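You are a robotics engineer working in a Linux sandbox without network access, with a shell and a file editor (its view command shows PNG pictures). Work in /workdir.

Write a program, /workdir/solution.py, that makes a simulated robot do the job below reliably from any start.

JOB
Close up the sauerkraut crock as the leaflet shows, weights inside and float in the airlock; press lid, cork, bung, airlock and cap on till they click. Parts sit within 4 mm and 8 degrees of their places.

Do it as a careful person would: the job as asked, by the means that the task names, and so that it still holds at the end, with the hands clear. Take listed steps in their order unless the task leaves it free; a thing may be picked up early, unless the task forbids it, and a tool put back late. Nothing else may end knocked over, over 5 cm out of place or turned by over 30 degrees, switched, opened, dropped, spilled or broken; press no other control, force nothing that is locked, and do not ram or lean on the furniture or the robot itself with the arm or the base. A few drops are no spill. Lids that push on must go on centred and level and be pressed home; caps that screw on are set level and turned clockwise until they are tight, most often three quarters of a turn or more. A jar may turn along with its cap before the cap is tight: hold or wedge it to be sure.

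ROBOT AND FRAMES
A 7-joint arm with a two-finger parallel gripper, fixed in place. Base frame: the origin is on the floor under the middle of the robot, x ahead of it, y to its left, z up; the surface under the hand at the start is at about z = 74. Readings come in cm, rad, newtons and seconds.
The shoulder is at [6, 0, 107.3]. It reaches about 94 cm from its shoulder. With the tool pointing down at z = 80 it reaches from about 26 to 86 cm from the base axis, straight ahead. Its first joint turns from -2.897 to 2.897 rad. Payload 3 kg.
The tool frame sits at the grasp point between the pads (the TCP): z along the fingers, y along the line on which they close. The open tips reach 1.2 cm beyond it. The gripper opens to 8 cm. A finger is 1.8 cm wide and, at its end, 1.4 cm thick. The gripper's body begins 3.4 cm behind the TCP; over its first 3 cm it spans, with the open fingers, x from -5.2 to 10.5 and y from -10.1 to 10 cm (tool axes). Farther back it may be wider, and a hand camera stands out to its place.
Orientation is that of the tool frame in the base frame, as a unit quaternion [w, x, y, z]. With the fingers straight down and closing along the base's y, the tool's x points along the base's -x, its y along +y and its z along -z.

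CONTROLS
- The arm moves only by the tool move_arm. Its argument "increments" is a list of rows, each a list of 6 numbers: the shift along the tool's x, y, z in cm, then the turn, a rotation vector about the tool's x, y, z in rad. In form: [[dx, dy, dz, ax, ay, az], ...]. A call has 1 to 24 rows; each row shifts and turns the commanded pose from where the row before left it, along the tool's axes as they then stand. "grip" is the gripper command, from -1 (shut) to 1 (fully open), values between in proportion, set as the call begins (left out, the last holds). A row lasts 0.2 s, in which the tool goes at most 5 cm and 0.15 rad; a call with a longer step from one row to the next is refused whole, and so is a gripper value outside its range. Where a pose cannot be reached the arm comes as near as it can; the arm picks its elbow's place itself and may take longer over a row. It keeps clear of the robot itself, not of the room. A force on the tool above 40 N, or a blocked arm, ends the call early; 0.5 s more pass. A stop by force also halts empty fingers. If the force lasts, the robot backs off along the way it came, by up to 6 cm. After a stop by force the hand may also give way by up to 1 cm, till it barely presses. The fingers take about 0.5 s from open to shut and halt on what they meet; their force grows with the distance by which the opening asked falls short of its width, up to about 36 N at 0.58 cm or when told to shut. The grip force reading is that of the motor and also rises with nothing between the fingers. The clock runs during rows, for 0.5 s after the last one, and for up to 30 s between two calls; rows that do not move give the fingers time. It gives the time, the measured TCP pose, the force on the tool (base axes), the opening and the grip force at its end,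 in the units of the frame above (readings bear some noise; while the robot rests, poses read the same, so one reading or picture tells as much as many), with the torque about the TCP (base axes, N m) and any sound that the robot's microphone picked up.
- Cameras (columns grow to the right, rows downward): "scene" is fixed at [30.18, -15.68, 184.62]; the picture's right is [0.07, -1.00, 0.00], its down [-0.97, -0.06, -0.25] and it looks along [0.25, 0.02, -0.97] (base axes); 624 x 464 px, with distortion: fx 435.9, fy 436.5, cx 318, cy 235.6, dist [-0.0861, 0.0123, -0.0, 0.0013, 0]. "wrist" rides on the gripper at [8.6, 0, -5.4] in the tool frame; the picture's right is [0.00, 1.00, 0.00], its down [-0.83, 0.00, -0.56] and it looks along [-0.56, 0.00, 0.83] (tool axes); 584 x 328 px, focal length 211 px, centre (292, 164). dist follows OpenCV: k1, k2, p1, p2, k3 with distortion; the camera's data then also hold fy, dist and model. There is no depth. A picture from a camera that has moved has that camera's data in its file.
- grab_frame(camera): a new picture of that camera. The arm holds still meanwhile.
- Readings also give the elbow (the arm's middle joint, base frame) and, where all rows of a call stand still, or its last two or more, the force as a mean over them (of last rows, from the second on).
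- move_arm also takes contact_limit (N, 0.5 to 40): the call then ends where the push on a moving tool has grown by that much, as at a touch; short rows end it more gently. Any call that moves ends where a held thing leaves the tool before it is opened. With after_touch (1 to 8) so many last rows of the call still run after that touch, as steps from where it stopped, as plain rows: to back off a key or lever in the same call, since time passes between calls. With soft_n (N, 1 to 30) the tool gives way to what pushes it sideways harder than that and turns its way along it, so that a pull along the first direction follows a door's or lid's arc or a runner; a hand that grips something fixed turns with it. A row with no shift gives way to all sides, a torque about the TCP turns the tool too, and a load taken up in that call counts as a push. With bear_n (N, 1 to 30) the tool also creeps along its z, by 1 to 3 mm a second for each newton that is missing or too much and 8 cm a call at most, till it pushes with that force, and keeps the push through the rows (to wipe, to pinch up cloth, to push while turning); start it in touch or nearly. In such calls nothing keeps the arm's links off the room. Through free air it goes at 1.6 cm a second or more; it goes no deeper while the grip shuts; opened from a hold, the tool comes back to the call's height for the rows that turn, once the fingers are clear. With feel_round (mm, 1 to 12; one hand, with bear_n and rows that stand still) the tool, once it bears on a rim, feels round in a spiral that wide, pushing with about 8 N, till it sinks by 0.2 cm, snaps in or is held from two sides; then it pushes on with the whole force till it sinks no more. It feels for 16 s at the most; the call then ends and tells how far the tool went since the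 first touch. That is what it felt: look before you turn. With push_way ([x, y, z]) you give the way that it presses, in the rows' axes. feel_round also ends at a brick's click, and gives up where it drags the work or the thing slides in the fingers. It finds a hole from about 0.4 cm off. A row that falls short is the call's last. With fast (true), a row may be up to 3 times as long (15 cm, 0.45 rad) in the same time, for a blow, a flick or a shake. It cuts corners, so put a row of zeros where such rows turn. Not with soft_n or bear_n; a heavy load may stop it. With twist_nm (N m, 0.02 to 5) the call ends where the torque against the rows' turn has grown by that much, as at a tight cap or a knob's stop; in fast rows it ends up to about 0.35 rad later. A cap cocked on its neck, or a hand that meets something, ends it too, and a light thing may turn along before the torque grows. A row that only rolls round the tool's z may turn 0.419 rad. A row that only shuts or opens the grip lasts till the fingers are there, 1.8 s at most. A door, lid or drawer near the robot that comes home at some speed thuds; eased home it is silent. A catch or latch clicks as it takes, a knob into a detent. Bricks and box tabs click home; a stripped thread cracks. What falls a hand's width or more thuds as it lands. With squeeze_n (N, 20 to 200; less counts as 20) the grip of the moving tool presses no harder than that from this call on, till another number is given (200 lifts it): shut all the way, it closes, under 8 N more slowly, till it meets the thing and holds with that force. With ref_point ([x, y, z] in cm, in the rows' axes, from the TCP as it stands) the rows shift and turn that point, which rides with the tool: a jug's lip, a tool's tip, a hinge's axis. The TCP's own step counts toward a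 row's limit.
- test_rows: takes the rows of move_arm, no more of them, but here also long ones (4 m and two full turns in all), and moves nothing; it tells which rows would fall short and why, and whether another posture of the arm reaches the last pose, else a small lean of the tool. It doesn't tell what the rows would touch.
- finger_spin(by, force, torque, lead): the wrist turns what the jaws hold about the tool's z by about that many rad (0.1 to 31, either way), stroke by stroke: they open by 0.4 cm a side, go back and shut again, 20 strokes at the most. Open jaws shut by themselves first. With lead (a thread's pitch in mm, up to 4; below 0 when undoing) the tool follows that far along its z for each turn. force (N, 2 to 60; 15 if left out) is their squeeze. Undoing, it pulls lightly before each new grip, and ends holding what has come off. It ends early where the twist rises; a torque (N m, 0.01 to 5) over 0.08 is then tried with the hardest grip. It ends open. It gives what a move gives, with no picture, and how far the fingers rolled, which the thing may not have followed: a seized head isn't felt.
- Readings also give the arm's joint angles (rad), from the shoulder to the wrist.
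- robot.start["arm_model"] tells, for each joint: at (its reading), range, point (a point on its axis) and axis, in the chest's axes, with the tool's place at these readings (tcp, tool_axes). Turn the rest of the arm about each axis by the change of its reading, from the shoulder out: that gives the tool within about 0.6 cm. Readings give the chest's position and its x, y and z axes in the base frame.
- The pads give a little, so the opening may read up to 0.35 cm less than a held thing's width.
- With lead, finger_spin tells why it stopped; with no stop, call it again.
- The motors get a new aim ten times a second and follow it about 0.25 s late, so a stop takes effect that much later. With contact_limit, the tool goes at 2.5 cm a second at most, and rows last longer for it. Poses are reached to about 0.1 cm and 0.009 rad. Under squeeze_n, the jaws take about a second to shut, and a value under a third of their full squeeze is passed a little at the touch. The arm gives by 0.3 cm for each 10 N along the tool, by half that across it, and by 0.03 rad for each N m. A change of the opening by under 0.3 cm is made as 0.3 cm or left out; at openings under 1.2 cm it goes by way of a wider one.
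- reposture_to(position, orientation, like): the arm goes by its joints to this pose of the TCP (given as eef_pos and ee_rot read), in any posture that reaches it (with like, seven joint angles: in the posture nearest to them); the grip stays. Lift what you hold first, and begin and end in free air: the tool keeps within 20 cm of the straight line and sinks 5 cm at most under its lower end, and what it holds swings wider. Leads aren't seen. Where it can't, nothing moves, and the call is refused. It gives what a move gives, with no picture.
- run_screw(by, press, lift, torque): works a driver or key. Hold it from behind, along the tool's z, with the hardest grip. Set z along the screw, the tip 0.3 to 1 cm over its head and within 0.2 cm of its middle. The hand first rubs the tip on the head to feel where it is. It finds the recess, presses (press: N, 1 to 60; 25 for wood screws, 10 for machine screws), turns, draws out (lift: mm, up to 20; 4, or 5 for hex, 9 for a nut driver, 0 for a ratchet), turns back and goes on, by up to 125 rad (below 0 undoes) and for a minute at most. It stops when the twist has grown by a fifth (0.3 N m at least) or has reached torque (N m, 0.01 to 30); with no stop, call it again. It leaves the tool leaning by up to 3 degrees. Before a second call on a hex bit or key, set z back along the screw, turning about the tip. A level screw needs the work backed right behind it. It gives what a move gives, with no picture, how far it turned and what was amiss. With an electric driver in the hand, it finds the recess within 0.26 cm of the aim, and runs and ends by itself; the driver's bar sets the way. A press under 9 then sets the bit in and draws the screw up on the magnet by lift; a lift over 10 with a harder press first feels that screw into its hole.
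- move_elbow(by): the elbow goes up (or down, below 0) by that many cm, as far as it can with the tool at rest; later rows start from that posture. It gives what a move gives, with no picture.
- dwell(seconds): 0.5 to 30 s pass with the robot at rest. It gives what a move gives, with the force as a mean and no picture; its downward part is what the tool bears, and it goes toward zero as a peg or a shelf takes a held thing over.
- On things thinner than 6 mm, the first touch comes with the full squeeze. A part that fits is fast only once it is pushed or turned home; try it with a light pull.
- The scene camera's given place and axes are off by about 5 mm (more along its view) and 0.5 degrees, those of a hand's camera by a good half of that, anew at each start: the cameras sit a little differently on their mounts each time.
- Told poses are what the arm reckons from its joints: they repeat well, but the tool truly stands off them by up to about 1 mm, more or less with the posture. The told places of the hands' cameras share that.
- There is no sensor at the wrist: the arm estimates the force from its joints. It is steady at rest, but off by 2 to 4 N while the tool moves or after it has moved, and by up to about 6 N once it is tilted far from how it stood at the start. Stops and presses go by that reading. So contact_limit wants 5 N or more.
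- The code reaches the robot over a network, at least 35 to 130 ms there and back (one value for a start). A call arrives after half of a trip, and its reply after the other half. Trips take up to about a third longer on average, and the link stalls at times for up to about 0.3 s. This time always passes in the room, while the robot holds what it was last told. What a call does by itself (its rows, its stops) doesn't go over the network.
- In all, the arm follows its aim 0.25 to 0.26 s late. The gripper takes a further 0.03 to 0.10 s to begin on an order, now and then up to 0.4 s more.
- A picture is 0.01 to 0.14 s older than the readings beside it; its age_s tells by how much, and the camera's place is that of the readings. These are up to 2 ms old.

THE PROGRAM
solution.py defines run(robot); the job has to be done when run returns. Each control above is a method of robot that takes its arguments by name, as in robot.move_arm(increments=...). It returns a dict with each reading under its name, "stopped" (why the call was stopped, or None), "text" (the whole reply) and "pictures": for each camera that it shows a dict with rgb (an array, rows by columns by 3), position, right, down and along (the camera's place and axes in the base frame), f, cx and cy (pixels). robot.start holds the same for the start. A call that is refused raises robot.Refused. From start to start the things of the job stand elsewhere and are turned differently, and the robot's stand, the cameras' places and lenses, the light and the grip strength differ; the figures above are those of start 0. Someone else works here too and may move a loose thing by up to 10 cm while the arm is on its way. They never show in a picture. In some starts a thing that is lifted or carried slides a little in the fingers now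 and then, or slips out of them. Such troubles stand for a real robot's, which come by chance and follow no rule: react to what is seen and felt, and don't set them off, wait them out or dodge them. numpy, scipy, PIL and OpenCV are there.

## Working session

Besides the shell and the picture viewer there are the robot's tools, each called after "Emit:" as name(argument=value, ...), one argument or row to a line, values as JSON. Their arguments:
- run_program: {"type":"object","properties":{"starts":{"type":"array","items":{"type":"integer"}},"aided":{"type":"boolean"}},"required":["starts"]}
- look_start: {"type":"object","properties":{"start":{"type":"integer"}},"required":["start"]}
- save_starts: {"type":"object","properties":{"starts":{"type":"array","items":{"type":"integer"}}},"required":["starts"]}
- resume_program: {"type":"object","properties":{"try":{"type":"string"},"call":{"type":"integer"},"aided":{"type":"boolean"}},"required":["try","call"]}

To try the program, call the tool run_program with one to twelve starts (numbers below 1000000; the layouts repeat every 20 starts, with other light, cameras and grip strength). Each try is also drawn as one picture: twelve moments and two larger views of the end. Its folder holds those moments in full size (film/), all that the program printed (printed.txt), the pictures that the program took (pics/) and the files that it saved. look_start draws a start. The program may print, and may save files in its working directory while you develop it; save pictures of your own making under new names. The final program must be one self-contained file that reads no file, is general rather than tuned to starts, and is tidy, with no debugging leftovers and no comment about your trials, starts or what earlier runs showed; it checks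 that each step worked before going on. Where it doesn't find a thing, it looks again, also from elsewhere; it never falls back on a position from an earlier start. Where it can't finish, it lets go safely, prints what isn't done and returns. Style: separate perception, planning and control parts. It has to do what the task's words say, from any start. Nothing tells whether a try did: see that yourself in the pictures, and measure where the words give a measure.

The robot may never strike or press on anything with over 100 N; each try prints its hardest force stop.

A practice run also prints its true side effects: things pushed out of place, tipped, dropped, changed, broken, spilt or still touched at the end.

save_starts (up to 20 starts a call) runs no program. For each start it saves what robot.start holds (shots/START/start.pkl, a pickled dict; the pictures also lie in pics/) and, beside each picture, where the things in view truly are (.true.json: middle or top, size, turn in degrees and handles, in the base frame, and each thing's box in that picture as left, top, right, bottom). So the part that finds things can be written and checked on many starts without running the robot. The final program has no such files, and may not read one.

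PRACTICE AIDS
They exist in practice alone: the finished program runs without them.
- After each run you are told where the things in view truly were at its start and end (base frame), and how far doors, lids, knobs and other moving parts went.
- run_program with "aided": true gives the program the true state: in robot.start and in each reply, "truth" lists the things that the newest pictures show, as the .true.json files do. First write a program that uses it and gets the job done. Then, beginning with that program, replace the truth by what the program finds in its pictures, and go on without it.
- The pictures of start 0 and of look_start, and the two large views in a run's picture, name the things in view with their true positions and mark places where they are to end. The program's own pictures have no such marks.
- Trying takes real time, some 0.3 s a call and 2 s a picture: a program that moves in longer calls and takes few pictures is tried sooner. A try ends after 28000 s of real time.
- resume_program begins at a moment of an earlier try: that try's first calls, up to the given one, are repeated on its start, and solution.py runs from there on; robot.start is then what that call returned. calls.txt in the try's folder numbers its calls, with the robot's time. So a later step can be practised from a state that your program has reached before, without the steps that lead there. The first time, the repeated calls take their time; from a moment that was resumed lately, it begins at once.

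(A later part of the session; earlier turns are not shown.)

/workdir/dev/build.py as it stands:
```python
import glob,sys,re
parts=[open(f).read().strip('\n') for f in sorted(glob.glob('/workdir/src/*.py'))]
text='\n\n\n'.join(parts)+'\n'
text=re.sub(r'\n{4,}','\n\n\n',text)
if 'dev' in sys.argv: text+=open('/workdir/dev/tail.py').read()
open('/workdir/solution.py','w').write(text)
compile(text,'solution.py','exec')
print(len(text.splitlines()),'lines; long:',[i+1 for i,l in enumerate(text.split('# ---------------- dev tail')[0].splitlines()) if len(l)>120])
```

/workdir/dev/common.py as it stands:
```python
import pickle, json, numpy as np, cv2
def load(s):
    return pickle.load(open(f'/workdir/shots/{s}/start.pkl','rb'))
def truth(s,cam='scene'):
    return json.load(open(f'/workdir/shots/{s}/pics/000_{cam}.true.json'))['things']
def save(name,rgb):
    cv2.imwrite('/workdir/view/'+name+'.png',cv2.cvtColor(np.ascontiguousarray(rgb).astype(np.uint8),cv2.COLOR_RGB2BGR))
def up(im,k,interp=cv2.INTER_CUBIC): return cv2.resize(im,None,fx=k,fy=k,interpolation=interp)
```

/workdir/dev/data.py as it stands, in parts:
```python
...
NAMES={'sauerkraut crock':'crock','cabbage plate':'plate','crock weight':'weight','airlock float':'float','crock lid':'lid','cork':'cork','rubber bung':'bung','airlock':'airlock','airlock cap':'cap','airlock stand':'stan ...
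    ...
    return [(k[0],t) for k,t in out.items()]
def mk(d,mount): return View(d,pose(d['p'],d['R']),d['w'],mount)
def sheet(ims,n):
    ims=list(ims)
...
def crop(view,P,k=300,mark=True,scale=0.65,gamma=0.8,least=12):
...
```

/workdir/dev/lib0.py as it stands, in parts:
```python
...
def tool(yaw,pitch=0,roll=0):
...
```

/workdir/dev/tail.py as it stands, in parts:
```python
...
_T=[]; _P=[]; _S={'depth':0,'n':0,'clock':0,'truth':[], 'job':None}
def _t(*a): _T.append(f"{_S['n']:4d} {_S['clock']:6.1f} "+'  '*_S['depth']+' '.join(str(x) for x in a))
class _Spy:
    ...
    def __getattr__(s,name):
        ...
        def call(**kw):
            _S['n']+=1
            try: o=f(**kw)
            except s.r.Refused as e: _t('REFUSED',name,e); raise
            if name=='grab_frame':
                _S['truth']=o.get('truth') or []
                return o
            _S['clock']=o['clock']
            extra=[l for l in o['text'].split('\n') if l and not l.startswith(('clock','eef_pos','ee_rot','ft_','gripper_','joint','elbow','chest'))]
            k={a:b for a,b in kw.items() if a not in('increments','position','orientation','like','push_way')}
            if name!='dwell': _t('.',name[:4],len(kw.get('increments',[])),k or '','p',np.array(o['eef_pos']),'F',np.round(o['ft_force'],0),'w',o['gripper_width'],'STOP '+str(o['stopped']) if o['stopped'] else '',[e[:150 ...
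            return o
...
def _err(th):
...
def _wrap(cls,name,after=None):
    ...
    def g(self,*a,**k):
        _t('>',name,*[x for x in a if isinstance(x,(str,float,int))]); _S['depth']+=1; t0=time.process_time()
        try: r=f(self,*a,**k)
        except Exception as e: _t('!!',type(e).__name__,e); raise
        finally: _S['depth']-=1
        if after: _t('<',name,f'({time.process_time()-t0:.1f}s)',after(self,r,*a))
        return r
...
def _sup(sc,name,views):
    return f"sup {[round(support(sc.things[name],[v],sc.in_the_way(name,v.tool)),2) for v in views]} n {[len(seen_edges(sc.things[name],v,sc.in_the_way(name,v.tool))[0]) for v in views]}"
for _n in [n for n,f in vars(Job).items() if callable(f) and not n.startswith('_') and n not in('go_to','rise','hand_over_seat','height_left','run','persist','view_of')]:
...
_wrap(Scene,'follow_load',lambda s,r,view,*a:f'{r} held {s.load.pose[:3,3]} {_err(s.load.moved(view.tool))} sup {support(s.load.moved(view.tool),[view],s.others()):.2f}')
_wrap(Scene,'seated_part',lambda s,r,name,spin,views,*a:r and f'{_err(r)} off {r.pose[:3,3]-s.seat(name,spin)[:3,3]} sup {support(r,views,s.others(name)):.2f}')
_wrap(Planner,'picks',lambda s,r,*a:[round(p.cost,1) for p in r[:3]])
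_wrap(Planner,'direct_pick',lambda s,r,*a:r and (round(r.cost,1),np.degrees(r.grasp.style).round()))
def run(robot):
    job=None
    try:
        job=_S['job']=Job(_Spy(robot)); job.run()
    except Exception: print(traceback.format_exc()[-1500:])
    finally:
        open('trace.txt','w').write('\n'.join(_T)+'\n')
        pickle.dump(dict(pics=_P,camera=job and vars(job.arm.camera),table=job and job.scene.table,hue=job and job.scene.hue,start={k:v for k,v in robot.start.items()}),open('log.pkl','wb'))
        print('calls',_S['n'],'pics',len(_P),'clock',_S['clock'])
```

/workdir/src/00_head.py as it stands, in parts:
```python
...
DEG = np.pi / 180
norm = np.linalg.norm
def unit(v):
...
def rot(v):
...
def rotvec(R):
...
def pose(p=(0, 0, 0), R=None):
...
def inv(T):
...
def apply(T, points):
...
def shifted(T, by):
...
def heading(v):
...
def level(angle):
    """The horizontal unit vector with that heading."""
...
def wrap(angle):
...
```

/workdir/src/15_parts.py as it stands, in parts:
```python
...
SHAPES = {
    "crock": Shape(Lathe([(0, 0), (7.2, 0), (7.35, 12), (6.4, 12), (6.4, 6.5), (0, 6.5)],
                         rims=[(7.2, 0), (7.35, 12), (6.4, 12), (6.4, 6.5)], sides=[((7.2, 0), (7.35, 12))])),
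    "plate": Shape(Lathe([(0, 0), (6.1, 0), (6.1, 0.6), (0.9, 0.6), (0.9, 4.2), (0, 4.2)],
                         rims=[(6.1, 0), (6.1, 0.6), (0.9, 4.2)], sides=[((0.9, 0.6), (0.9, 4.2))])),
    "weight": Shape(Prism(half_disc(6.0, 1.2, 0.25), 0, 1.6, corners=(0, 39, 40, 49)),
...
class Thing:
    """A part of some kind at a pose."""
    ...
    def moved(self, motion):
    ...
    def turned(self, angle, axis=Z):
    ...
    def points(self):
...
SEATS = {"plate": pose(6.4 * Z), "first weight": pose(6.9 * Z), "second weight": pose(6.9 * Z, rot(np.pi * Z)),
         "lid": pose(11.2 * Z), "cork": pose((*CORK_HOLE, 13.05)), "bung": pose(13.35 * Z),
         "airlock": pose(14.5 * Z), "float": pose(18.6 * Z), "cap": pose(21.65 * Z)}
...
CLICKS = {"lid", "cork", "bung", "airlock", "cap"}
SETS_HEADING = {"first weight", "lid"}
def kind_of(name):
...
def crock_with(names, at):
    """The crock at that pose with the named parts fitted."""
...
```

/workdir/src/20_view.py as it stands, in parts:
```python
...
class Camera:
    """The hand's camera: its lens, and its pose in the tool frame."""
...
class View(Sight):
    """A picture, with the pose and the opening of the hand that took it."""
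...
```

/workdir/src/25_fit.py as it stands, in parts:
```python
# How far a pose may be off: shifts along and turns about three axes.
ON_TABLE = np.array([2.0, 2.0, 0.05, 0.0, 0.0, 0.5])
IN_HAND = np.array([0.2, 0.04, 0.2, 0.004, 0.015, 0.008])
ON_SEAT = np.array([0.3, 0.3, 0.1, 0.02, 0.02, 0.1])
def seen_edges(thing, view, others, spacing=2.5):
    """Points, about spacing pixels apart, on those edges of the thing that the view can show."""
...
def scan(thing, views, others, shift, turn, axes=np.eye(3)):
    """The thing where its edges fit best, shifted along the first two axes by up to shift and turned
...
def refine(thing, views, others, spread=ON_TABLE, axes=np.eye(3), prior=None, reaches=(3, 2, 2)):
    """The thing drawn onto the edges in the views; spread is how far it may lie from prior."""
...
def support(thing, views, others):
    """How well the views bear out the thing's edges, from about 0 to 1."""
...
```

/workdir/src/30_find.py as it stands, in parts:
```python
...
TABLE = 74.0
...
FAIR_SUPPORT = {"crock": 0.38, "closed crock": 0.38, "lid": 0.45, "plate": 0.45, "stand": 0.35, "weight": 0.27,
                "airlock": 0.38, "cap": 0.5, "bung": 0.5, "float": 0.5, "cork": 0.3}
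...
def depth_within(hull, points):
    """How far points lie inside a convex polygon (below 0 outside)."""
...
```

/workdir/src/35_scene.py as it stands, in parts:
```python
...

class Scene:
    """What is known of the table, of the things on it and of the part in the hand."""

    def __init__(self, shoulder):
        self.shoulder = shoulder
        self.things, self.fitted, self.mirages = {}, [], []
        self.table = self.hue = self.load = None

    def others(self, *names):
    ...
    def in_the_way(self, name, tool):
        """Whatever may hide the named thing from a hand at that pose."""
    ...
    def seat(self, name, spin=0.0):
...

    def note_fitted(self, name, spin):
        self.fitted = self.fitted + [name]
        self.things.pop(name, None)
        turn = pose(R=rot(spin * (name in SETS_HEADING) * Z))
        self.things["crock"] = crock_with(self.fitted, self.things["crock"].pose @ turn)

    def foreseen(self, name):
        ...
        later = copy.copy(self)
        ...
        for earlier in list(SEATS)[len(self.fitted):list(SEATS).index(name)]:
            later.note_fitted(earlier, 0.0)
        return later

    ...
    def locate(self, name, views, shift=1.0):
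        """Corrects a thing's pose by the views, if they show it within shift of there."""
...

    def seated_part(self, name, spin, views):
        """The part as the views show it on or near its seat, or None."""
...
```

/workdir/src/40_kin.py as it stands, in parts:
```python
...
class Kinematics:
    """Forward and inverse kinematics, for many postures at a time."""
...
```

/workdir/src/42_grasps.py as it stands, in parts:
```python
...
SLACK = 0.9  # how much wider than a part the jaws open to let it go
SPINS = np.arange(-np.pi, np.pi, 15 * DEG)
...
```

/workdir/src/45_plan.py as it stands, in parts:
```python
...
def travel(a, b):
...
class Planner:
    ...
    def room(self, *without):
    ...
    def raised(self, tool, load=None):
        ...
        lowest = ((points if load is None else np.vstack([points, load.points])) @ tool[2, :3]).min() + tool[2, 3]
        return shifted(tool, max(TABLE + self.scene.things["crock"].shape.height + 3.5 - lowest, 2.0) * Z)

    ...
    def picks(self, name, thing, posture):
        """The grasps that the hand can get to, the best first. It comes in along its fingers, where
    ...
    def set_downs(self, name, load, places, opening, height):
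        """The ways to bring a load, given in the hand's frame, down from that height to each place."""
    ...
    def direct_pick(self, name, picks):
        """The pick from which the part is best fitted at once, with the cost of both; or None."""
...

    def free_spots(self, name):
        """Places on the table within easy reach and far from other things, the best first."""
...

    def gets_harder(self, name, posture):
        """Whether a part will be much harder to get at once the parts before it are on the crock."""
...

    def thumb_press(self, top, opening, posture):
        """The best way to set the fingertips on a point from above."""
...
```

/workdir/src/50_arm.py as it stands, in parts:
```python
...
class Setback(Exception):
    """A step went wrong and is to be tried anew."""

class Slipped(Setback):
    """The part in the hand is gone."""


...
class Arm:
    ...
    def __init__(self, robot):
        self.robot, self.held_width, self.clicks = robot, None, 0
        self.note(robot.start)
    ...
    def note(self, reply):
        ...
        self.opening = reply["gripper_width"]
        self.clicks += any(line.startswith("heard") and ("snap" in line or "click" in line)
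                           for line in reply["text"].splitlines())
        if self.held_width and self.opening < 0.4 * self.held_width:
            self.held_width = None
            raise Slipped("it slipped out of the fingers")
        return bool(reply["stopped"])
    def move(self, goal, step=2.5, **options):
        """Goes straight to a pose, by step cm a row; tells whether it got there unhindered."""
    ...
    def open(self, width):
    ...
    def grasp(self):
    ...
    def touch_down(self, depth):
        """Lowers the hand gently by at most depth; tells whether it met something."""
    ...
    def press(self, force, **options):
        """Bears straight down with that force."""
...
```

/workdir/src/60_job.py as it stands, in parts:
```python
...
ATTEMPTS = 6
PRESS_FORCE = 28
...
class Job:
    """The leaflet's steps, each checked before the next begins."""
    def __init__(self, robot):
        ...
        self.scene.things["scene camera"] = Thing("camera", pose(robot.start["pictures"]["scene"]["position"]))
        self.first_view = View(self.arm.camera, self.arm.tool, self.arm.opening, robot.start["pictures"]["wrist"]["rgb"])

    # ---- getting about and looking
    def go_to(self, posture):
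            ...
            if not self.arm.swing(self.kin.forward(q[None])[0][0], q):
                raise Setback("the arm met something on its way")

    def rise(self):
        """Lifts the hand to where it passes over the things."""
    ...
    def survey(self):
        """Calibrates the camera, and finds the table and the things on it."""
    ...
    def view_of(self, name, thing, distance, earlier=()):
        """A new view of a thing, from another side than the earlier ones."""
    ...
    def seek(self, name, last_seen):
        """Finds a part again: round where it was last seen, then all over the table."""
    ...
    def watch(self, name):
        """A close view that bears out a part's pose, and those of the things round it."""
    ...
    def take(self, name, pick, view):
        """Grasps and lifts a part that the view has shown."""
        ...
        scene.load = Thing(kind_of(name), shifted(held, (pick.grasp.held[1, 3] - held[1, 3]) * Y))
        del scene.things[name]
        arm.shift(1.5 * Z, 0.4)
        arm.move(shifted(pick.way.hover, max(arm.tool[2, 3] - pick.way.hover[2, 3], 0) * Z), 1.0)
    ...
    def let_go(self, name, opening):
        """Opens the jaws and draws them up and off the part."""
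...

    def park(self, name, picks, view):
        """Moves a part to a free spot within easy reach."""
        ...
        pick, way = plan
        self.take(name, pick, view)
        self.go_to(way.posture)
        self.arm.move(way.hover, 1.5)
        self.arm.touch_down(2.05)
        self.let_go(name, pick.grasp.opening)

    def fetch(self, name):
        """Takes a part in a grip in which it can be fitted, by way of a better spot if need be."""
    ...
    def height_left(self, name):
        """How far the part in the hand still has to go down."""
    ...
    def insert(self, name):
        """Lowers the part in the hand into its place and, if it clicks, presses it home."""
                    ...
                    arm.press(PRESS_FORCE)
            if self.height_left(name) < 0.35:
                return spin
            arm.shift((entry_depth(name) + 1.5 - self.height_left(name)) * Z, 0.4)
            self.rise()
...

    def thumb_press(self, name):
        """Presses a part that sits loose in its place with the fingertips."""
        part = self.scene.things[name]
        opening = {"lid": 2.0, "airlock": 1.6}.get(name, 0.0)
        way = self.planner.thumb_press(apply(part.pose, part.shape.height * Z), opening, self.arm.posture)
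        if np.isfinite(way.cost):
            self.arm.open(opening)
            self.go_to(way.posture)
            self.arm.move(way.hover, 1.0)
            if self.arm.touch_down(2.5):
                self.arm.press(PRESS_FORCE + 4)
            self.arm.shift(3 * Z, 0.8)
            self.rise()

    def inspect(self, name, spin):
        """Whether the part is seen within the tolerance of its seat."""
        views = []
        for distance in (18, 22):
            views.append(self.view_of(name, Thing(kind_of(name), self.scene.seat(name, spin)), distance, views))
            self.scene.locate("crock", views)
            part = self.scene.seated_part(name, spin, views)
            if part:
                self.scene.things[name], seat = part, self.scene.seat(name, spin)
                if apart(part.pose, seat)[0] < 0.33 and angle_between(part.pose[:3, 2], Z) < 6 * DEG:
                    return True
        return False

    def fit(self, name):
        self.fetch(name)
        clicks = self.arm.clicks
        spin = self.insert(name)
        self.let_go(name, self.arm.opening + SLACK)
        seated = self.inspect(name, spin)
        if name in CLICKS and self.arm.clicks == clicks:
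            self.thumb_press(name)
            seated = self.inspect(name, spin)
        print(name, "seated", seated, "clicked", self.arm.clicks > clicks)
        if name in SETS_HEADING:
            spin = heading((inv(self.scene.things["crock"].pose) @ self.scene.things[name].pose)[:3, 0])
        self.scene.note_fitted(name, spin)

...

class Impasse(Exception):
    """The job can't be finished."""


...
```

```bash
cd /workdir; python - <<'EOF'
import re
def sub(f,a,b,n=1):
    t=open(f).read(); assert t.count(a)>=1,(f,a); open(f,'w').write(t.replace(a,b) if n==0 else t.replace(a,b,n))
# planner: lay-downs
t=open('src/45_plan.py').read()
i=t.index('    def free_spots'); j=t.index('    def gets_harder')
t=t[:i]+'''    def free_spots(self, name, near):
        """Places on the table within easy reach and far from other things, the best first."""
        spots = np.array([self.kin.shoulder * [1, 1, 0] + out * level(azimuth) + TABLE * Z
                          for out in (42, 48, 54, 60, 66) for azimuth in np.arange(-60, 100, 6) * DEG])
        free = np.minimum(self.room(name).tree.query(spots)[0], depth_within(self.scene.table, spots))
        from_crock = norm((spots - self.scene.things["crock"].middle)[:, :2], axis=1)
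        costs = (np.maximum(14 - free, 0) / 3 + np.maximum(28 - from_crock, 0) / 4
                 + np.abs(norm((spots - self.kin.shoulder)[:, :2], axis=1) - 54) / 12 + norm(spots - near, axis=1) / 60)
        return [spots[i] for i in np.argsort(costs) if free[i] > SHAPES[kind_of(name)].reach + 3]

    def lay_downs(self, name, load, taken, opening, posture):
        """Good ways to lay a load on a free spot as it was taken, each with the part as it will lie."""
        for spot in self.free_spots(name, taken.middle)[:8:2]:
            there = taken.moved(pose(spot - (*taken.middle[:2], taken.points[:, 2].min())))
            places = [there.turned(spin) for spin in SPINS]
            ways = self.set_downs(name, load, [place.pose for place in places], opening, 2.0)
            facing = np.array([place.pose[:3, 2] @ unit((spot - self.kin.shoulder) * [1, 1, 0]) for place in places])
            costs = [way.cost + travel(way.posture, posture) for way in ways] + 1.5 * facing
            yield from ((ways[i], places[i]) for i in np.argsort(costs)[:2] if np.isfinite(costs[i]))

    def parking(self, name, picks):
        """A pick and a way to lay the part down where it can be taken as it is fitted; or None."""
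        for pick in picks[:12:3]:
            load = Thing(kind_of(name), pick.grasp.held)
            for way, place in self.lay_downs(name, load, load.moved(pick.grasp.tool), pick.grasp.opening,
                                             pick.way.posture):
                if self.direct_pick(name, self.picks(name, place, way.posture)):
                    return pick, way
        return None

'''+t[j:]
open('src/45_plan.py','w').write(t)
sub('src/45_plan.py','''        return shifted(tool, max(TABLE + self.scene.things["crock"].shape.height + 3.5 - lowest, 2.0) * Z)''',
'''        crock = self.scene.things["crock"].shape if "crock" in self.scene.things else SHAPES["crock"]
        return shifted(tool, max(TABLE + crock.height + 3.5 - lowest, 2.0) * Z)''')
sub('src/25_fit.py','ON_TABLE = np.array([2.0, 2.0, 0.05, 0.0, 0.0, 0.5])','ON_TABLE = np.array([2.0, 2.0, 0.0, 0.0, 0.0, 0.5])')
# scene
sub('src/35_scene.py','''    def note_fitted(self, name, spin):
        self.fitted = self.fitted + [name]
        self.things.pop(name, None)
        turn = pose(R=rot(spin * (name in SETS_HEADING) * Z))
        self.things["crock"] = crock_with(self.fitted, self.things["crock"].pose @ turn)
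''','''    def nearest_seat(self, name):
        """A part's place, turned as the part is wherever that is free."""
        spin = heading((inv(self.seat(name)) @ self.things[name].pose)[:3, 0])
        return self.seat(name, 0.0 if name == "second weight" else spin)

    def is_placed(self, name, height):
        """Whether a part is within the tolerances of its place, or up to that height over it."""
        if name not in self.things:
            return False
        offset = inv(self.nearest_seat(name)) @ self.things[name].pose
        middle = SHAPES[kind_of(name)].middle
        shift = apply(offset, middle) - middle
        return (norm(shift[:2]) < SHIFT_ALLOWED and -SHIFT_ALLOWED < shift[2] < height
                and norm(rotvec(offset[:3, :3])) < TURN_ALLOWED)

    def note_fitted(self, name):
        """Counts a part as one with the crock from now on."""
        crock = self.things["crock"].pose
        if name in SETS_HEADING and name in self.things:
            crock = self.nearest_seat(name) @ inv(SEATS[name])
        self.fitted = self.fitted + [name]
        self.things.pop(name, None)
        self.things["crock"] = crock_with(self.fitted, crock)
''')
sub('src/35_scene.py','later.note_fitted(earlier, 0.0)','later.note_fitted(earlier)')
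sub('src/35_scene.py','''class Scene:''','''SHIFT_ALLOWED, TURN_ALLOWED = 0.33, 6.5 * DEG  # a little less than the job allows


class Scene:''')
sub('src/35_scene.py','''"cork"]


SHIFT''','''"cork"]
SHIFT''')
t=open('src/35_scene.py').read()
i=t.index('    def seated_part')
t=t[:i]+'''    def locate_on_seat(self, name, views):
        """Corrects a part's pose by the views, if they show it on or just over its place."""
        others, found = self.others(name), []
        for height in (0.0, 0.5):
            thing = Thing(kind_of(name), shifted(self.nearest_seat(name), height * Z))
            found.append(refine(scan(thing, views, others, 0.6, 0.15 * thing.has_heading), views, others, ON_SEAT))
        fits = [support(thing, views, others) for thing in found]
        if max(fits) < 0.8 * FAIR_SUPPORT[kind_of(name)]:
            return False
        self.things[name] = found[np.argmax(fits)]
        return True
'''
open('src/35_scene.py','w').write(t)
sub('src/50_arm.py','''class Slipped(Setback):
    """The part in the hand is gone."""
''','''class Impasse(Exception):
    """The job can't be finished."""
''')
sub('src/50_arm.py','raise Slipped(','raise Setback(')
t=open('src/60_job.py').read()
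i=t.index('    def thumb_press')
t=t[:i]+'''    def thumb_press(self, name):
        """Presses a part that sits loose in its place with the fingertips."""
        part = self.scene.things[name]
        opening = {"lid": 2.0, "airlock": 1.6}.get(name, 0.0)
        way = self.planner.thumb_press(apply(part.pose, part.shape.height * Z), opening, self.arm.posture)
        if np.isfinite(way.cost):
            self.arm.open(opening)
            self.go_to(way.posture)
            self.arm.move(way.hover, 1.0)
            if self.arm.touch_down(2.5):
                self.arm.press(PRESS_FORCE + 4)
            self.arm.shift(3 * Z, 0.8)
            self.rise()

    def inspect(self, name):
        """Looks at a part's place; tells whether the part is there or thereabouts."""
        views, seen = [], False
        for distance in (18, 22):
            views.append(self.view_of(name, Thing(kind_of(name), self.scene.nearest_seat(name)), distance, views))
            self.scene.locate("crock", views)
            seen = self.scene.locate_on_seat(name, views)
            if seen and self.scene.is_placed(name, 1.0):
                break
        return seen

    def fit(self, name):
        """One step of the leaflet."""
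        if not self.scene.is_placed(name, 1.0):
            self.fetch(name)
            self.insert(name)
            self.let_go(name, self.arm.opening + SLACK)
        if not self.inspect(name):
            self.seek(name, self.scene.things[name])
            raise Setback("it isn't in its place")
        for _ in range(2):
            if name in CLICKS and not self.arm.has_clicked:
                self.thumb_press(name)
                self.inspect(name)
        if name in CLICKS and not self.arm.has_clicked:
            self.fetch(name)
            raise Setback("it hasn't clicked")
        if not self.arm.has_clicked and not self.scene.is_placed(name, SHIFT_ALLOWED):
            self.fetch(name)
            raise Setback("it sits off its place")
        self.scene.note_fitted(name)
        self.arm.has_clicked = False

    def clear_way(self, name):
        view = self.watch(name)
        self.park(name, self.planner.picks(name, self.scene.things[name], self.arm.posture), view)

    # ---- setbacks

    def recover(self, name):
        """Lays down what the hand still holds, or finds what has fallen from it."""
        arm, scene = self.arm, self.scene
        if scene.load and arm.held_width:
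            self.rise()
            for way, _ in self.planner.lay_downs(name, scene.load, self.taken, arm.opening + SLACK, arm.posture):
                return self.lay_down(name, way, arm.opening + SLACK)
            raise Impasse(f"there is no room to lay the {name} down")
        if scene.load:
            fallen = scene.things[name] = scene.load.moved(arm.tool)
            scene.load = None
            self.rise()
            if norm((fallen.middle - scene.things["crock"].middle)[:2]) > 8 or not self.inspect(name):
                self.seek(name, fallen.moved(pose((TABLE - fallen.points[:, 2].min()) * Z)))
        self.rise()

    def persist(self, step, name):
        """Does a step with a part, anew after each setback."""
        for attempt in range(ATTEMPTS):
            try:
                if attempt:
                    self.recover(name)
                return step(name)
            except Setback as setback:
                print(f"The {name}: {setback}.")
        raise Impasse(f"the {name} could not be fitted")

    def give_up(self, name):
        """Leaves the hand empty and clear of things."""
        try:
            self.recover(name)
        except (Setback, Impasse):
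            if self.scene.load:
                self.arm.touch_down(self.arm.tool[2, 3] - TABLE)
                self.let_go(name, self.arm.opening + SLACK)

    def run(self):
        name = "plate"
        try:
            self.survey()
            for name in SEATS:
                if name in self.scene.things and self.planner.gets_harder(name, self.arm.posture):
                    self.persist(self.clear_way, name)
            for name in SEATS:
                self.persist(self.fit, name)
            print("The crock is closed.")
        except (Setback, Impasse) as reason:
            self.give_up(name)
            print(f"Stopped: {reason}. Not fitted: {', '.join(list(SEATS)[len(self.scene.fitted):])}.")


def run(robot):
    Job(robot).run()
'''
open('src/60_job.py','w').write(t)
sub('src/60_job.py','''        self.take(name, pick, view)
        self.go_to(way.posture)
        self.arm.move(way.hover, 1.5)
        self.arm.touch_down(2.05)
        self.let_go(name, pick.grasp.opening)
''','''        self.take(name, pick, view)
        self.lay_down(name, way, pick.grasp.opening)
''')
sub('src/60_job.py','''    def park(self''','''    def lay_down(self, name, way, opening):
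        self.go_to(way.posture)
        self.arm.move(way.hover, 1.5)
        self.arm.touch_down(2.3)
        self.let_go(name, opening)

    def park(self''')
sub('src/60_job.py','        del scene.things[name]\n','        self.taken = scene.things.pop(name)\n')
sub('src/60_job.py','''        self.first_view = View(self.arm.camera, self.arm.tool, self.arm.opening, robot.start["pictures"]["wrist"]["rgb"])
''','''        rgb = robot.start["pictures"]["wrist"]["rgb"]
        self.first_view, self.taken = View(self.arm.camera, self.arm.tool, self.arm.opening, rgb), None
''')
sub('src/60_job.py','''            if self.height_left(name) < 0.35:
                return spin
''','''            if self.height_left(name) < 0.35 or arm.has_clicked:
                return
''')
sub('src/50_arm.py','self.robot, self.held_width, self.clicks = robot, None, 0','self.robot, self.held_width, self.has_clicked = robot, None, False')
sub('src/50_arm.py','''        self.clicks += any(line.startswith("heard") and ("snap" in line or "click" in line)
                           for line in reply["text"].splitlines())''','''        self.has_clicked |= any(line.startswith("heard") and ("snap" in line or "click" in line)
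                                for line in reply["text"].splitlines())''')
sub('dev/tail.py',"""_wrap(Scene,'seated_part',lambda s,r,name,spin,views,*a:r and f'{_err(r)} off {r.pose[:3,3]-s.seat(name,spin)[:3,3]} sup {support(r,views,s.others(name)):.2f}')""",
"""_wrap(Scene,'locate_on_seat',lambda s,r,name,views,*a:f'{r} {_err(s.things[name])} off {s.things[name].pose[:3,3]-s.nearest_seat(name)[:3,3]} {_sup(s,name,views)}')""")
sub('dev/tail.py',"[round(support(sc.things[name],[v],sc.in_the_way(name,v.tool)),2) for v in views]","np.array([support(sc.things[name],[v],sc.in_the_way(name,v.tool)) for v in views])")
sub('dev/tail.py',"[round(p.cost,1) for p in r[:3]]","np.array([p.cost for p in r[:3]])")
sub('dev/tail.py',"(round(r.cost,1),np.degrees(r.grasp.style).round())","f'{r.cost:.1f} {np.degrees(r.grasp.style).round()}'")
sub('dev/tail.py',"'STOP '+str(o['stopped'])","'STOP '+str(o['stopped'])[8:52]")
sub('dev/tail.py',"not e.startswith('stopped')","not e.startswith(('stopped','mean force'))")
sub('dev/tail.py',"k={a:b for","k={a:round(b,2) for")
sub('dev/tail.py',"        _t('>',name,*[x for x in a if isinstance(x,(str,float,int))]); _S['depth']+=1; t0=time.process_time()","        if cls is Job: _t('>',name,*[x for x in a if isinstance(x,str)])\n        _S['depth']+=1; t0=time.process_time()")
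sub('dev/tail.py',"_t('<',name,f'({time.process_time()-t0:.1f}s)',","_t('<',name,*[x for x in a[:1] if isinstance(x,str)],f'({time.process_time()-t0:.0f}s)',")
sub('dev/tail.py',"print(traceback.format_exc()[-1500:])","print(traceback.format_exc()[-500:]); _T.append(traceback.format_exc())")
EOF
python dev/build.py dev
```

```text
1875 lines; long: []
```

Emit:
run_program(
  starts=[0],
  aided=true,
)

```text
start 0: the program ran to its end; ended at 405 s after 267 calls; force stops 0; side effects: none; picture: runs/015_start0/film.png
truly, at the start (base frame, cm): sauerkraut crock middle [44.9, -11.8, 80.0], turned -174.0 degrees; cabbage plate middle [66.7, -22.7, 76.1], turned -179.0 degrees; crock weight middle [53.0, -42.1, 75.6], turned 24.0 degrees; crock weight middle [84.9, -1.8, 75.6], turned -61.0 degrees; airlock float middle [63.8, 32.9, 75.5], turned 179.0 degrees; crock lid middle [66.4, 7.0, 75.8], turned -91.0 degrees; cork middle [78.4, 15.8, 74.9], turned -17.0 degrees; rubber bung middle [54.0, 11.8, 75.5], turned 134.0 degrees; airlock middle [91.8, 13.9, 75.8], turned 124.0 degrees; airlock cap middle [44.5, 10.3, 74.6], turned 118.0 degrees; airlock stand middle [72.0, 26.0, 75.3], turned -90.0 degrees
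truly, at the end (base frame, cm): sauerkraut crock middle [44.9, -11.8, 80.0], turned -174.0 degrees; airlock float middle [63.8, 32.9, 75.5], turned 179.0 degrees; crock lid middle [44.9, -11.8, 87.0], turned -131.0 degrees; cork middle [41.6, -15.0, 88.8], turned -105.0 degrees; rubber bung middle [54.0, 11.8, 75.5], turned 134.0 degrees; airlock middle [91.8, 13.9, 75.8], turned 124.0 degrees; airlock cap middle [44.5, 10.3, 74.6], turned 118.0 degrees
The cork: the hand can't get at it.
The cork: the hand can't get at it.
The cork: the hand can't get at it.
The cork: the hand can't get at it.
The cork: the hand can't get at it.
The cork: the hand can't get at it.
Stopped: the cork could not be fitted. Not fitted: cork, bung, airlock, float, cap.
calls 267 pics 55 clock 405.3
```

```bash
cd /workdir; awk '$1>=148' runs/015_start0/trace.txt | grep -v 'repo\|pic ' | cut -c1-200 | head -120
```

```text
                crock at [ 44.88 -11.81  80.  ] err [-0.02 -0.01  0.  ] tilt 0.0/0 yaw -0/-174.0
                lid at [66.43  6.94 75.8 ] err [ 0.03 -0.06  0.  ] tilt 0.0/0 yaw -91/-91.0
                plate at [ 66.79 -22.73  76.1 ] err [ 0.09 -0.03  0.  ] tilt 0.0/0 yaw 0/-179.0
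                stand at [72.06 26.   75.3 ] err [0.06 0.   0.  ] tilt 0.0/0 yaw -90/-90.0
                first weight at [ 53.01 -42.13  75.6 ] err [ 0.01 -0.03  0.  ] tilt 0.0/0 yaw 24/24.0
                second weight at [84.97 -1.84 75.6 ] err [ 0.07 -0.04  0.  ] tilt 0.0/0 yaw -61/-61.0
                airlock at [91.81 13.95 75.8 ] err [0.01 0.05 0.  ] tilt 90.0/90 yaw -146/124.0
                cap at [44.51 10.33 74.65] err [0.01 0.03 0.05] tilt 0.0/0 yaw 0/118.0
                bung at [54.   11.83 75.45] err [ 0.    0.03 -0.05] tilt 0.0/0 yaw -0/134.0
                float at [63.81 32.87 75.5 ] err [ 0.01 -0.03  0.  ] tilt 0.0/0 yaw 0/179.0
                cork at [78.44 15.77 74.93] err [ 0.04 -0.03  0.03] tilt 85.0/85 yaw 162/-17.0
 148  216.6       . move 4  p [66.41  6.96 78.56] F [ 0.  1. -3.] w 4.37  
 149  218.1       . move 5  p [66.36  6.93 83.01] F [ 0. -0. -3.] w 4.37  
 150  219.5       . move 4  p [66.28  6.91 92.57] F [ 2.  2. -1.] w 4.37  
 150  219.5   > insert lid
 150  219.5     > line_up lid
 152  220.5       < follow_load (0s) None held [-0.03 -0.    3.17] at [66.31  6.87 91.27] err [ 0.01 -0.03 -0.13] tilt 0.7/0 yaw -91/-91.0 sup 0.66
 154  224.0       . move 2  p [ 44.89 -11.73  91.65] F [1. 1. 1.] w 4.34  
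 156  225.1       < follow_load (0s) None held [-0.07 -0.    3.82] at [ 44.88 -11.76  89.65] err [-0.02 -0.06 -0.15] tilt 0.3/0 yaw -135/-132.0 sup 0.67
 156  225.1       < locate crock (0s) True at [ 44.86 -11.89  80.  ] err [-0.04 -0.09  0.  ] tilt 0.0/0 yaw -15/-174.0 sup [0.81] n [75]
 157  226.4       . move 2  p [ 44.91 -11.85  90.63] F [ 0. -0. -2.] w 4.34  
 159  227.5       < follow_load (0s) None held [-0.07 -0.    3.82] at [ 44.91 -11.89  88.6 ] err [ 0.01  0.01 -0.1 ] tilt 0.2/1 yaw -135/-132.0 sup 0.66
 159  227.5       < locate crock (0s) True at [ 44.85 -11.91  80.  ] err [-0.05 -0.11  0.  ] tilt 0.0/0 yaw -15/-174.0 sup [0.82] n [80]
 160  229.0       . move 3  p [ 44.82 -11.85  90.16] F [-1.  0.  0.] w 4.34  
 160  229.0     < line_up lid (1s) -2.094395102393195 left 1.14
 161  232.2     . move 14 {'contact_limit': 6} p [ 44.88 -11.84  89.06] F [0. 2. 3.] w 4.34 STOP in row 13: the force on the tool changed by  
 162  234.7     . move 10 {'bear_n': 28} p [ 44.85 -11.81  88.84] F [-5.  5. 25.] w 4.34  ['heard: snap']
 162  234.7   < insert lid (1s) None left -0.18
 162  234.7   > let_go lid
 163  236.1     . move 1 {'grip': 0.31} p [ 44.85 -11.81  88.83] F [-1.  1.  2.] w 5.25  
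 164  237.5     . move 4  p [ 44.83 -11.89  90.86] F [0. 1. 0.] w 5.25  
 165  238.2     . move 1  p [ 44.8  -11.86  92.87] F [ 0.  1. -2.] w 5.25  
 165  238.2   > inspect lid
 168  240.9     < locate crock (0s) True at [ 44.21 -12.56  80.  ] err [-0.69 -0.76  0.  ] tilt 0.0/0 yaw -15/-174.0 sup [0.41] n [52]
 168  240.9     < locate_on_seat lid (0s) True at [ 44.83 -11.87  86.88] err [-0.07 -0.07 -0.12] tilt 0.1/0 yaw -131/-131.0 off [ 0.62  0.69 -0.12] sup [0.85] n [396]
 171  244.1     < locate crock (0s) True at [ 44.4 -12.   80. ] err [-0.5 -0.2  0. ] tilt 0.0/0 yaw -15/-174.0 sup [0.   0.41] n [0, 8]
 171  244.1     < locate_on_seat lid (0s) True at [ 44.84 -11.85  86.89] err [-0.06 -0.05 -0.11] tilt 0.1/0 yaw -131/-131.0 off [ 0.44  0.16 -0.11] sup [0.85 0.87] n [399, 332]
 171  244.1   < inspect lid (1s) True 
 171  244.1 > fit cork
 171  244.1   > fetch cork
 171  244.1     > watch cork
 175  249.2       < locate cork (0s) True at [78.38 15.72 74.93] err [-0.02 -0.08  0.03] tilt 85.0/85 yaw 164/-17.0 sup [0.52] n [53]
 175  249.2       > check_neighbours cork
 175  249.2     < picks cork (0s) [0.22 0.26 0.38]
 175  249.2     < direct_pick cork (0s) 0.9 [ 70. 180.]
 175  249.2     > take cork
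 176  251.5       . move 1 {'grip': 0.0} p [78.25 10.47 90.53] F [-1.  1.  2.] w 3.95  
 178  255.7       . move 9  p [75.76 16.38 81.38] F [1. 0. 2.] w 3.95  
 180  256.8       < locate cork (0s) True at [78.4  15.76 74.93] err [-0.   -0.04  0.03] tilt 85.0/85 yaw 164/-17.0 sup [0.51 0.58] n [53, 80]
 181  259.7       . move 11 {'contact_limit': 8} p [77.09 16.04 76.23] F [1. 1. 2.] w 3.95  
 182  261.2       . move 5 {'contact_limit': 8} p [77.29 16.12 75.64] F [-1.  1.  1.] w 3.95  
 183  262.2       . move 1 {'grip': -1} p [77.29 16.13 75.64] F [ 0. -0. -1.] w 1.95  
 184  263.5       . move 4  p [77.3  16.13 77.12] F [-1. -0. -1.] w 1.95  
 185  265.2       . move 5  p [75.87 16.37 81.41] F [ 1.  0. -0.] w 1.95  
 186  267.1       . move 6  p [75.84 16.43 93.9 ] F [-0. -1.  1.] w 1.95  
 186  267.1   > insert cork
 186  267.1     > line_up cork
 188  268.2       < follow_load (0s) None held [-2.37 -0.04  1.49] at [77.1  16.04 93.19] err [ 0.1  -0.06 -0.01] tilt 84.3/84 yaw 160/-33.0 sup 0.76
 191  273.1       . move 3  p [ 41.2  -16.2   93.15] F [0. 4. 3.] w 1.9  
 193  274.1       < follow_load (0s) None held [-2.7  -0.03  1.72] at [ 41.15 -15.55  91.39] err [-0.05  0.25 -0.51] tilt 1.6/0 yaw 94/-97.0 sup 0.59
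 193  274.1       < locate crock (0s) True at [ 44.82 -11.87  80.  ] err [-0.08 -0.07  0.  ] tilt 0.0/0 yaw -138/-174.0 sup [0.78] n [305]
 194  275.3       . move 2  p [ 41.17 -15.78  91.92] F [0. 3. 2.] w 1.9  
 196  276.3       < follow_load (0s) None held [-2.79 -0.05  1.86] at [ 41.21 -15.12  90.  ] err [ 0.01  0.28 -0.7 ] tilt 1.5/1 yaw 88/-103.0 sup 0.70
 196  276.3       < locate crock (0s) True at [ 44.85 -11.86  80.  ] err [-0.05 -0.06  0.  ] tilt 0.0/0 yaw -132/-174.0 sup [0.79] n [328]
 197  277.9       . move 4  p [ 41.72 -16.16  91.74] F [-1.  5. -0.] w 1.9  
 197  277.9     < line_up cork (1s) -2.3561944901923444 left 1.40
 198  280.7     . move 16 {'contact_limit': 6} p [ 41.57 -16.12  90.6 ] F [0. 2. 4.] w 1.9 STOP in row 11: the force on the tool changed by  
 199  283.3     . move 10 {'bear_n': 28} p [ 41.66 -15.7   89.73] F [ 0. 15. 22.] w 1.9  
 199  283.3   < insert cork (1s) None left -0.61
 199  283.3   > let_go cork
 200  284.8     . move 1 {'grip': -0.3} p [ 41.65 -15.71  89.73] F [-0.  4.  2.] w 2.81  
 201  286.1     . move 4  p [ 41.63 -16.07  92.29] F [-1.  3. -0.] w 2.81  
 202  287.1     . move 2  p [ 41.61 -16.1   95.36] F [-1.  4.  0.] w 2.81  
 202  287.1   > inspect cork
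 205  289.9     < locate crock (0s) True at [ 44.88 -11.86  80.  ] err [-0.02 -0.06  0.  ] tilt 0.0/0 yaw -125/-174.0 sup [0.83] n [297]
 205  289.9     < locate_on_seat cork (0s) True at [ 41.71 -15.41  88.4 ] err [ 0.11 -0.41 -0.4 ] tilt 0.0/39 yaw 94/-105.0 off [-0.32  0.45 -0.  ] sup [0.25] n [23]
 210  296.8     < locate crock (0s) True at [ 44.87 -11.84  80.  ] err [-0.03 -0.04  0.  ] tilt 0.0/0 yaw -125/-174.0 sup [0.83 0.72] n [295, 343]
 210  296.8     < locate_on_seat cork (0s) True at [ 41.7  -15.44  88.32] err [ 0.1  -0.44 -0.48] tilt 0.4/39 yaw 94/-105.0 off [-0.37  0.42 -0.08] sup [0.26 0.26] n [23, 48]
 210  296.8   < inspect cork (1s) True 
 210  296.8   > thumb_press cork
 210  296.8   > inspect cork
 215  303.3     < locate crock (0s) True at [ 44.89 -11.83  80.  ] err [-0.01 -0.03  0.  ] tilt 0.0/0 yaw -120/-174.0 sup [0.81] n [306]
 215  303.3     < locate_on_seat cork (0s) True at [ 41.79 -15.38  88.9 ] err [ 0.19 -0.38  0.1 ] tilt 0.0/39 yaw 94/-105.0 off [-0.69  0.72  0.5 ] sup [0.25] n [31]
 220  309.8     < locate crock (0s) True at [ 44.87 -11.82  80.  ] err [-0.03 -0.02  0.  ] tilt 0.0/0 yaw -124/-174.0 sup [0.81 0.72] n [306, 344]
 220  309.8     < locate_on_seat cork (0s) True at [ 41.64 -15.46  88.28] err [ 0.04 -0.46 -0.52] tilt 0.8/39 yaw 94/-105.0 off [-0.47  0.41 -0.12] sup [0.25 0.23] n [30, 47]
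 220  309.8   < inspect cork (1s) True 
 220  309.8   > thumb_press cork
 220  309.8   > inspect cork
 225  316.3     < locate crock (0s) True at [ 44.9  -11.84  80.  ] err [-0.   -0.04  0.  ] tilt 0.0/0 yaw -130/-174.0 sup [0.78] n [317]
 225  316.3     < locate_on_seat cork (0s) True at [ 41.76 -15.4   88.39] err [ 0.16 -0.4  -0.41] tilt 0.0/39 yaw 94/-105.0 off [-0.01  0.21 -0.01] sup [0.26] n [30]
 225  316.3   < inspect cork (0s) True 
 225  316.3   > fetch cork
 225  316.3     > watch cork
 228  318.6       < locate cork (0s) False at [ 41.76 -15.4   88.39] err [ 0.16 -0.4  -0.41] tilt 0.0/39 yaw 94/-105.0 sup [0.2] n [23]
 232  323.4       < locate cork (0s) False at [ 41.76 -15.4   88.39] err [ 0.16 -0.4  -0.41] tilt 0.0/39 yaw 94/-105.0 sup [0.2] n [52]
 232  323.4       > seek cork
 235  326.1         < search (1s) 
                cork NONE
 238  330.0         < search (1s) 
                cork at [ 44.44 -18.23  75.35] err [  2.84  -3.23 -13.45] tilt 0.0/39 yaw 0/-105.0
 243  337.4       < locate cork (0s) False at [ 44.44 -18.23  75.35] err [  2.84  -3.23 -13.45] tilt 0.0/39 yaw 0/-105.0 sup [0.1] n [7]
 246  339.9       < locate cork (0s) True at [ 43.19 -18.01  75.35] err [  1.59  -3.01 -13.45] tilt 0.0/39 yaw -0/-105.0 sup [0.42] n [21]
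 246  339.9       > check_neighbours cork
 246  339.9     < picks cork (8s) []
 246  339.9     < direct_pick cork (0s) None
 246  339.9     > park cork
 246  339.9       !! Setback the hand can't get at it
 246  339.9     !! Setback the hand can't get at it
 246  339.9   !! Setback the hand can't get at it
 246  339.9 > recover cork
 247  349.1   . move 4  p [ 48.39 -25.24  93.86] F [-2.  2.  2.] w 2.81  
 247  349.1 > fit cork
 247  349.1   > fetch cork
 247  349.1     > watch cork
 250  351.1       < locate cork (0s) True at [ 43.01 -17.99  75.35] err [  1.41  -2.99 -13.45] tilt 0.0/39 yaw -0/-105.0 sup [0.37] n [19]
 250  351.1       > check_neighbours cork
 250  351.1     < picks cork (8s) []
 250  351.1     < direct_pick cork (0s) None
 250  351.1     > park cork
 250  351.1       !! Setback the hand can't get at it
```

View /workdir/runs/015_start0/film.png

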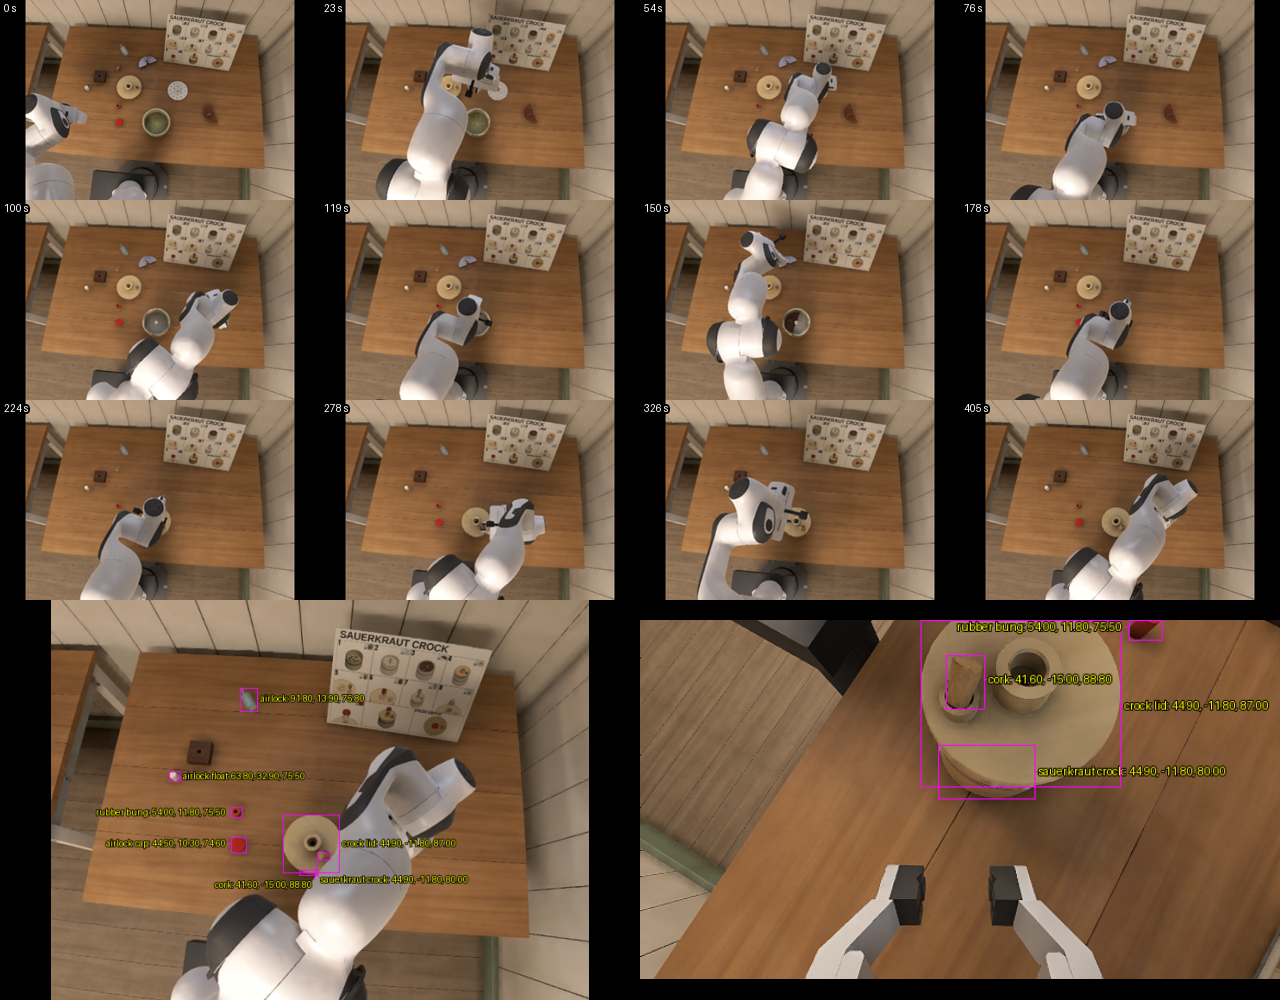

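```bash
cd /workdir; python - <<'EOF'
t=open('dev/data.py').read()
t=t.replace("def mk(d,mount): return View(d,pose(d['p'],d['R']),d['w'],mount)\n",'''def camera_of(d,mount):
    c=Camera(d,pose(d['p'],d['R'])); c.mount=mount; return c
def mk(d,mount): return View(camera_of(d,mount),pose(d['p'],d['R']),d['w'],d['rgb'])
class Log:
    def __init__(s,path):
        s.path=glob.glob(f'/workdir/runs/{path}*')[0] if not os.path.isdir(path) else path
        L=pickle.load(open(s.path+'/log.pkl','rb')); s.pics=L['pics']; s.L=L
        s.cam=Camera.__new__(Camera); vars(s.cam).update(L['camera'])
    def view(s,i): d=s.pics[i]; return View(s.cam,d['tool'],d['w'],d['rgb'])
    def scene(s,i):
        d=s.pics[i]; sc=Scene(Kinematics(s.L['start']).shoulder); sc.table,sc.hue,sc.fitted=s.L['table'],s.L['hue'],d['fitted']
        sc.things={n:(crock_with(d['fitted'],T) if n=='crock' else Thing(k,T)) for n,(k,T) in d['things'].items()}
        sc.load=d['load'] and Thing(*d['load']); return sc
    def truth(s,i,kind,near):
        c=[t for t in s.pics[i]['truth'] if NAMES.get(t['name'])==kind]
        return min(c,key=lambda t:norm(near-t['centre'])) if c else None
''')
open('dev/data.py','w').write(t)
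EOF
cat > dev/held.py <<'EOF'
from data import *
for p in sys.argv[1:]:
    L=Log(p); print(L.path)
    for i,d in enumerate(L.pics):
        if d['load']:
            th=Thing(*d['load']); t=L.truth(i,th.kind,th.moved(d['tool']).middle)
            if t: print(i,d['call'],th.kind,'true held mid',apply(inv(d['tool']),t['centre']).round(2),'prior',th.middle.round(2),'g',(d['tool'][:3,:3].T@-Z).round(2),'tilt',t['tilt'],'yaw-tool %.0f'%np.degrees(wrap(np.radians(t['yaw'])-heading(d['tool'][:3,1]))),'w',d['w'])
EOF
cd dev; python held.py 014 015
```

```text
/workdir/runs/014_start0
11 44 plate true held mid [0.06 0.04 0.88] prior [0.   0.   0.96] g [0. 0. 1.] tilt 0 yaw-tool 91 w 1.79
12 48 plate true held mid [ 0.05 -0.03  0.88] prior [0.05 0.   0.99] g [-0. -0.  1.] tilt 0 yaw-tool 91 w 1.79
13 51 plate true held mid [ 0.06 -0.01  0.93] prior [0.11 0.   1.01] g [-0.02 -0.    1.  ] tilt 1 yaw-tool 91 w 1.79
17 78 weight true held mid [0.11 0.03 1.2 ] prior [-0.01 -0.02  1.43] g [0. 0. 1.] tilt 0 yaw-tool 180 w 1.17
18 83 weight true held mid [ 0.08 -0.02  1.19] prior [-0.06 -0.03  1.39] g [ 0. -0.  1.] tilt 0 yaw-tool 180 w 1.17
19 86 weight true held mid [0.1  0.02 1.18] prior [-0.07 -0.02  1.37] g [ 0.01 -0.01  1.  ] tilt 1 yaw-tool 180 w 1.17
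23 116 weight true held mid [0.03 0.03 1.58] prior [-0.11  0.01  1.4 ] g [ 0.01 -0.    1.  ] tilt 2 yaw-tool 180 w 1.17
24 122 weight true held mid [-0.02  0.    1.65] prior [-0.17 -0.    1.78] g [-0.02 -0.01  1.  ] tilt 1 yaw-tool 180 w 1.17
25 125 weight true held mid [0.03 0.06 1.62] prior [-0.19  0.02  1.8 ] g [-0.01 -0.    1.  ] tilt 1 yaw-tool -180 w 1.17
/workdir/runs/015_start0
11 44 plate true held mid [-0.04 -0.04  1.07] prior [-0.06 -0.    1.14] g [0. 0. 1.] tilt 0 yaw-tool 91 w 1.79
12 48 plate true held mid [-0.14  0.02  1.09] prior [-0.09  0.02  1.21] g [0. 0. 1.] tilt 0 yaw-tool 91 w 1.79
13 51 plate true held mid [-0.11  0.02  1.13] prior [-0.1   0.01  1.21] g [ 0.   -0.01  1.  ] tilt 0 yaw-tool 91 w 1.79
17 78 weight true held mid [-0.04 -0.01  1.4 ] prior [-0.01  0.01  1.43] g [0. 0. 1.] tilt 0 yaw-tool -180 w 1.17
18 83 weight true held mid [-0.05 -0.    1.46] prior [-0.2  -0.01  1.61] g [ 0.02 -0.    1.  ] tilt 1 yaw-tool -179 w 1.17
19 86 weight true held mid [-0.02 -0.01  1.42] prior [-0.2  -0.01  1.61] g [0.02 0.01 1.  ] tilt 1 yaw-tool 180 w 1.17
23 116 weight true held mid [-0.12  0.04  1.43] prior [-0.05 -0.02  1.4 ] g [-0.01  0.    1.  ] tilt 1 yaw-tool -180 w 1.17
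24 122 weight true held mid [-0.02  0.    1.43] prior [-0.17 -0.01  1.5 ] g [ 0.01 -0.    1.  ] tilt 0 yaw-tool 180 w 1.17
25 125 weight true held mid [-0.04  0.02  1.41] prior [-0.24  0.    1.6 ] g [ 0.01 -0.    1.  ] tilt 0 yaw-tool -180 w 1.17
29 152 lid true held mid [0.02 0.   1.24] prior [-0.03 -0.    1.26] g [-0.  0.  1.] tilt 0 yaw-tool -120 w 4.37
30 156 lid true held mid [0.02 0.01 1.87] prior [-0.01 -0.    1.37] g [-0.01 -0.    1.  ] tilt 0 yaw-tool -116 w 4.34
31 159 lid true held mid [-0.06 -0.01  1.92] prior [-0.04 -0.    2.02] g [-0.01 -0.    1.  ] tilt 1 yaw-tool -116 w 4.34
36 188 cork true held mid [-0.99  0.    0.98] prior [-0.94 -0.    0.99] g [0.25 0.   0.97] tilt 84 yaw-tool -107 w 1.95
37 193 cork true held mid [-1.05  0.02  0.8 ] prior [-1.1  -0.03  1.02] g [-0.94 -0.01  0.35] tilt 0 yaw-tool -101 w 1.9
38 196 cork true held mid [-1.   -0.02  0.8 ] prior [-1.44 -0.02  1.22] g [-0.93 -0.01  0.37] tilt 1 yaw-tool -101 w 1.9
```

```bash
cd /workdir/dev; cat > v3.py <<'EOF'
from data import *
L=Log('015'); ims=[]
for i in (36,37,38):
    v=L.view(i); sc=L.scene(i); th=L.scene(36).load.moved(v.tool); t=L.truth(i,'cork',th.middle); th=th.moved(pose(t['centre']-th.middle))
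    P=seen_edges(th,v,[],3)[0]
    ims+= [crop(v,P,420,False,1.0),crop(v,P,420,True,1.0)]
save('t',np.vstack([np.hstack(ims[::2]),np.hstack(ims[1::2])]))
EOF
python v3.py
```

```text
(no output)
```

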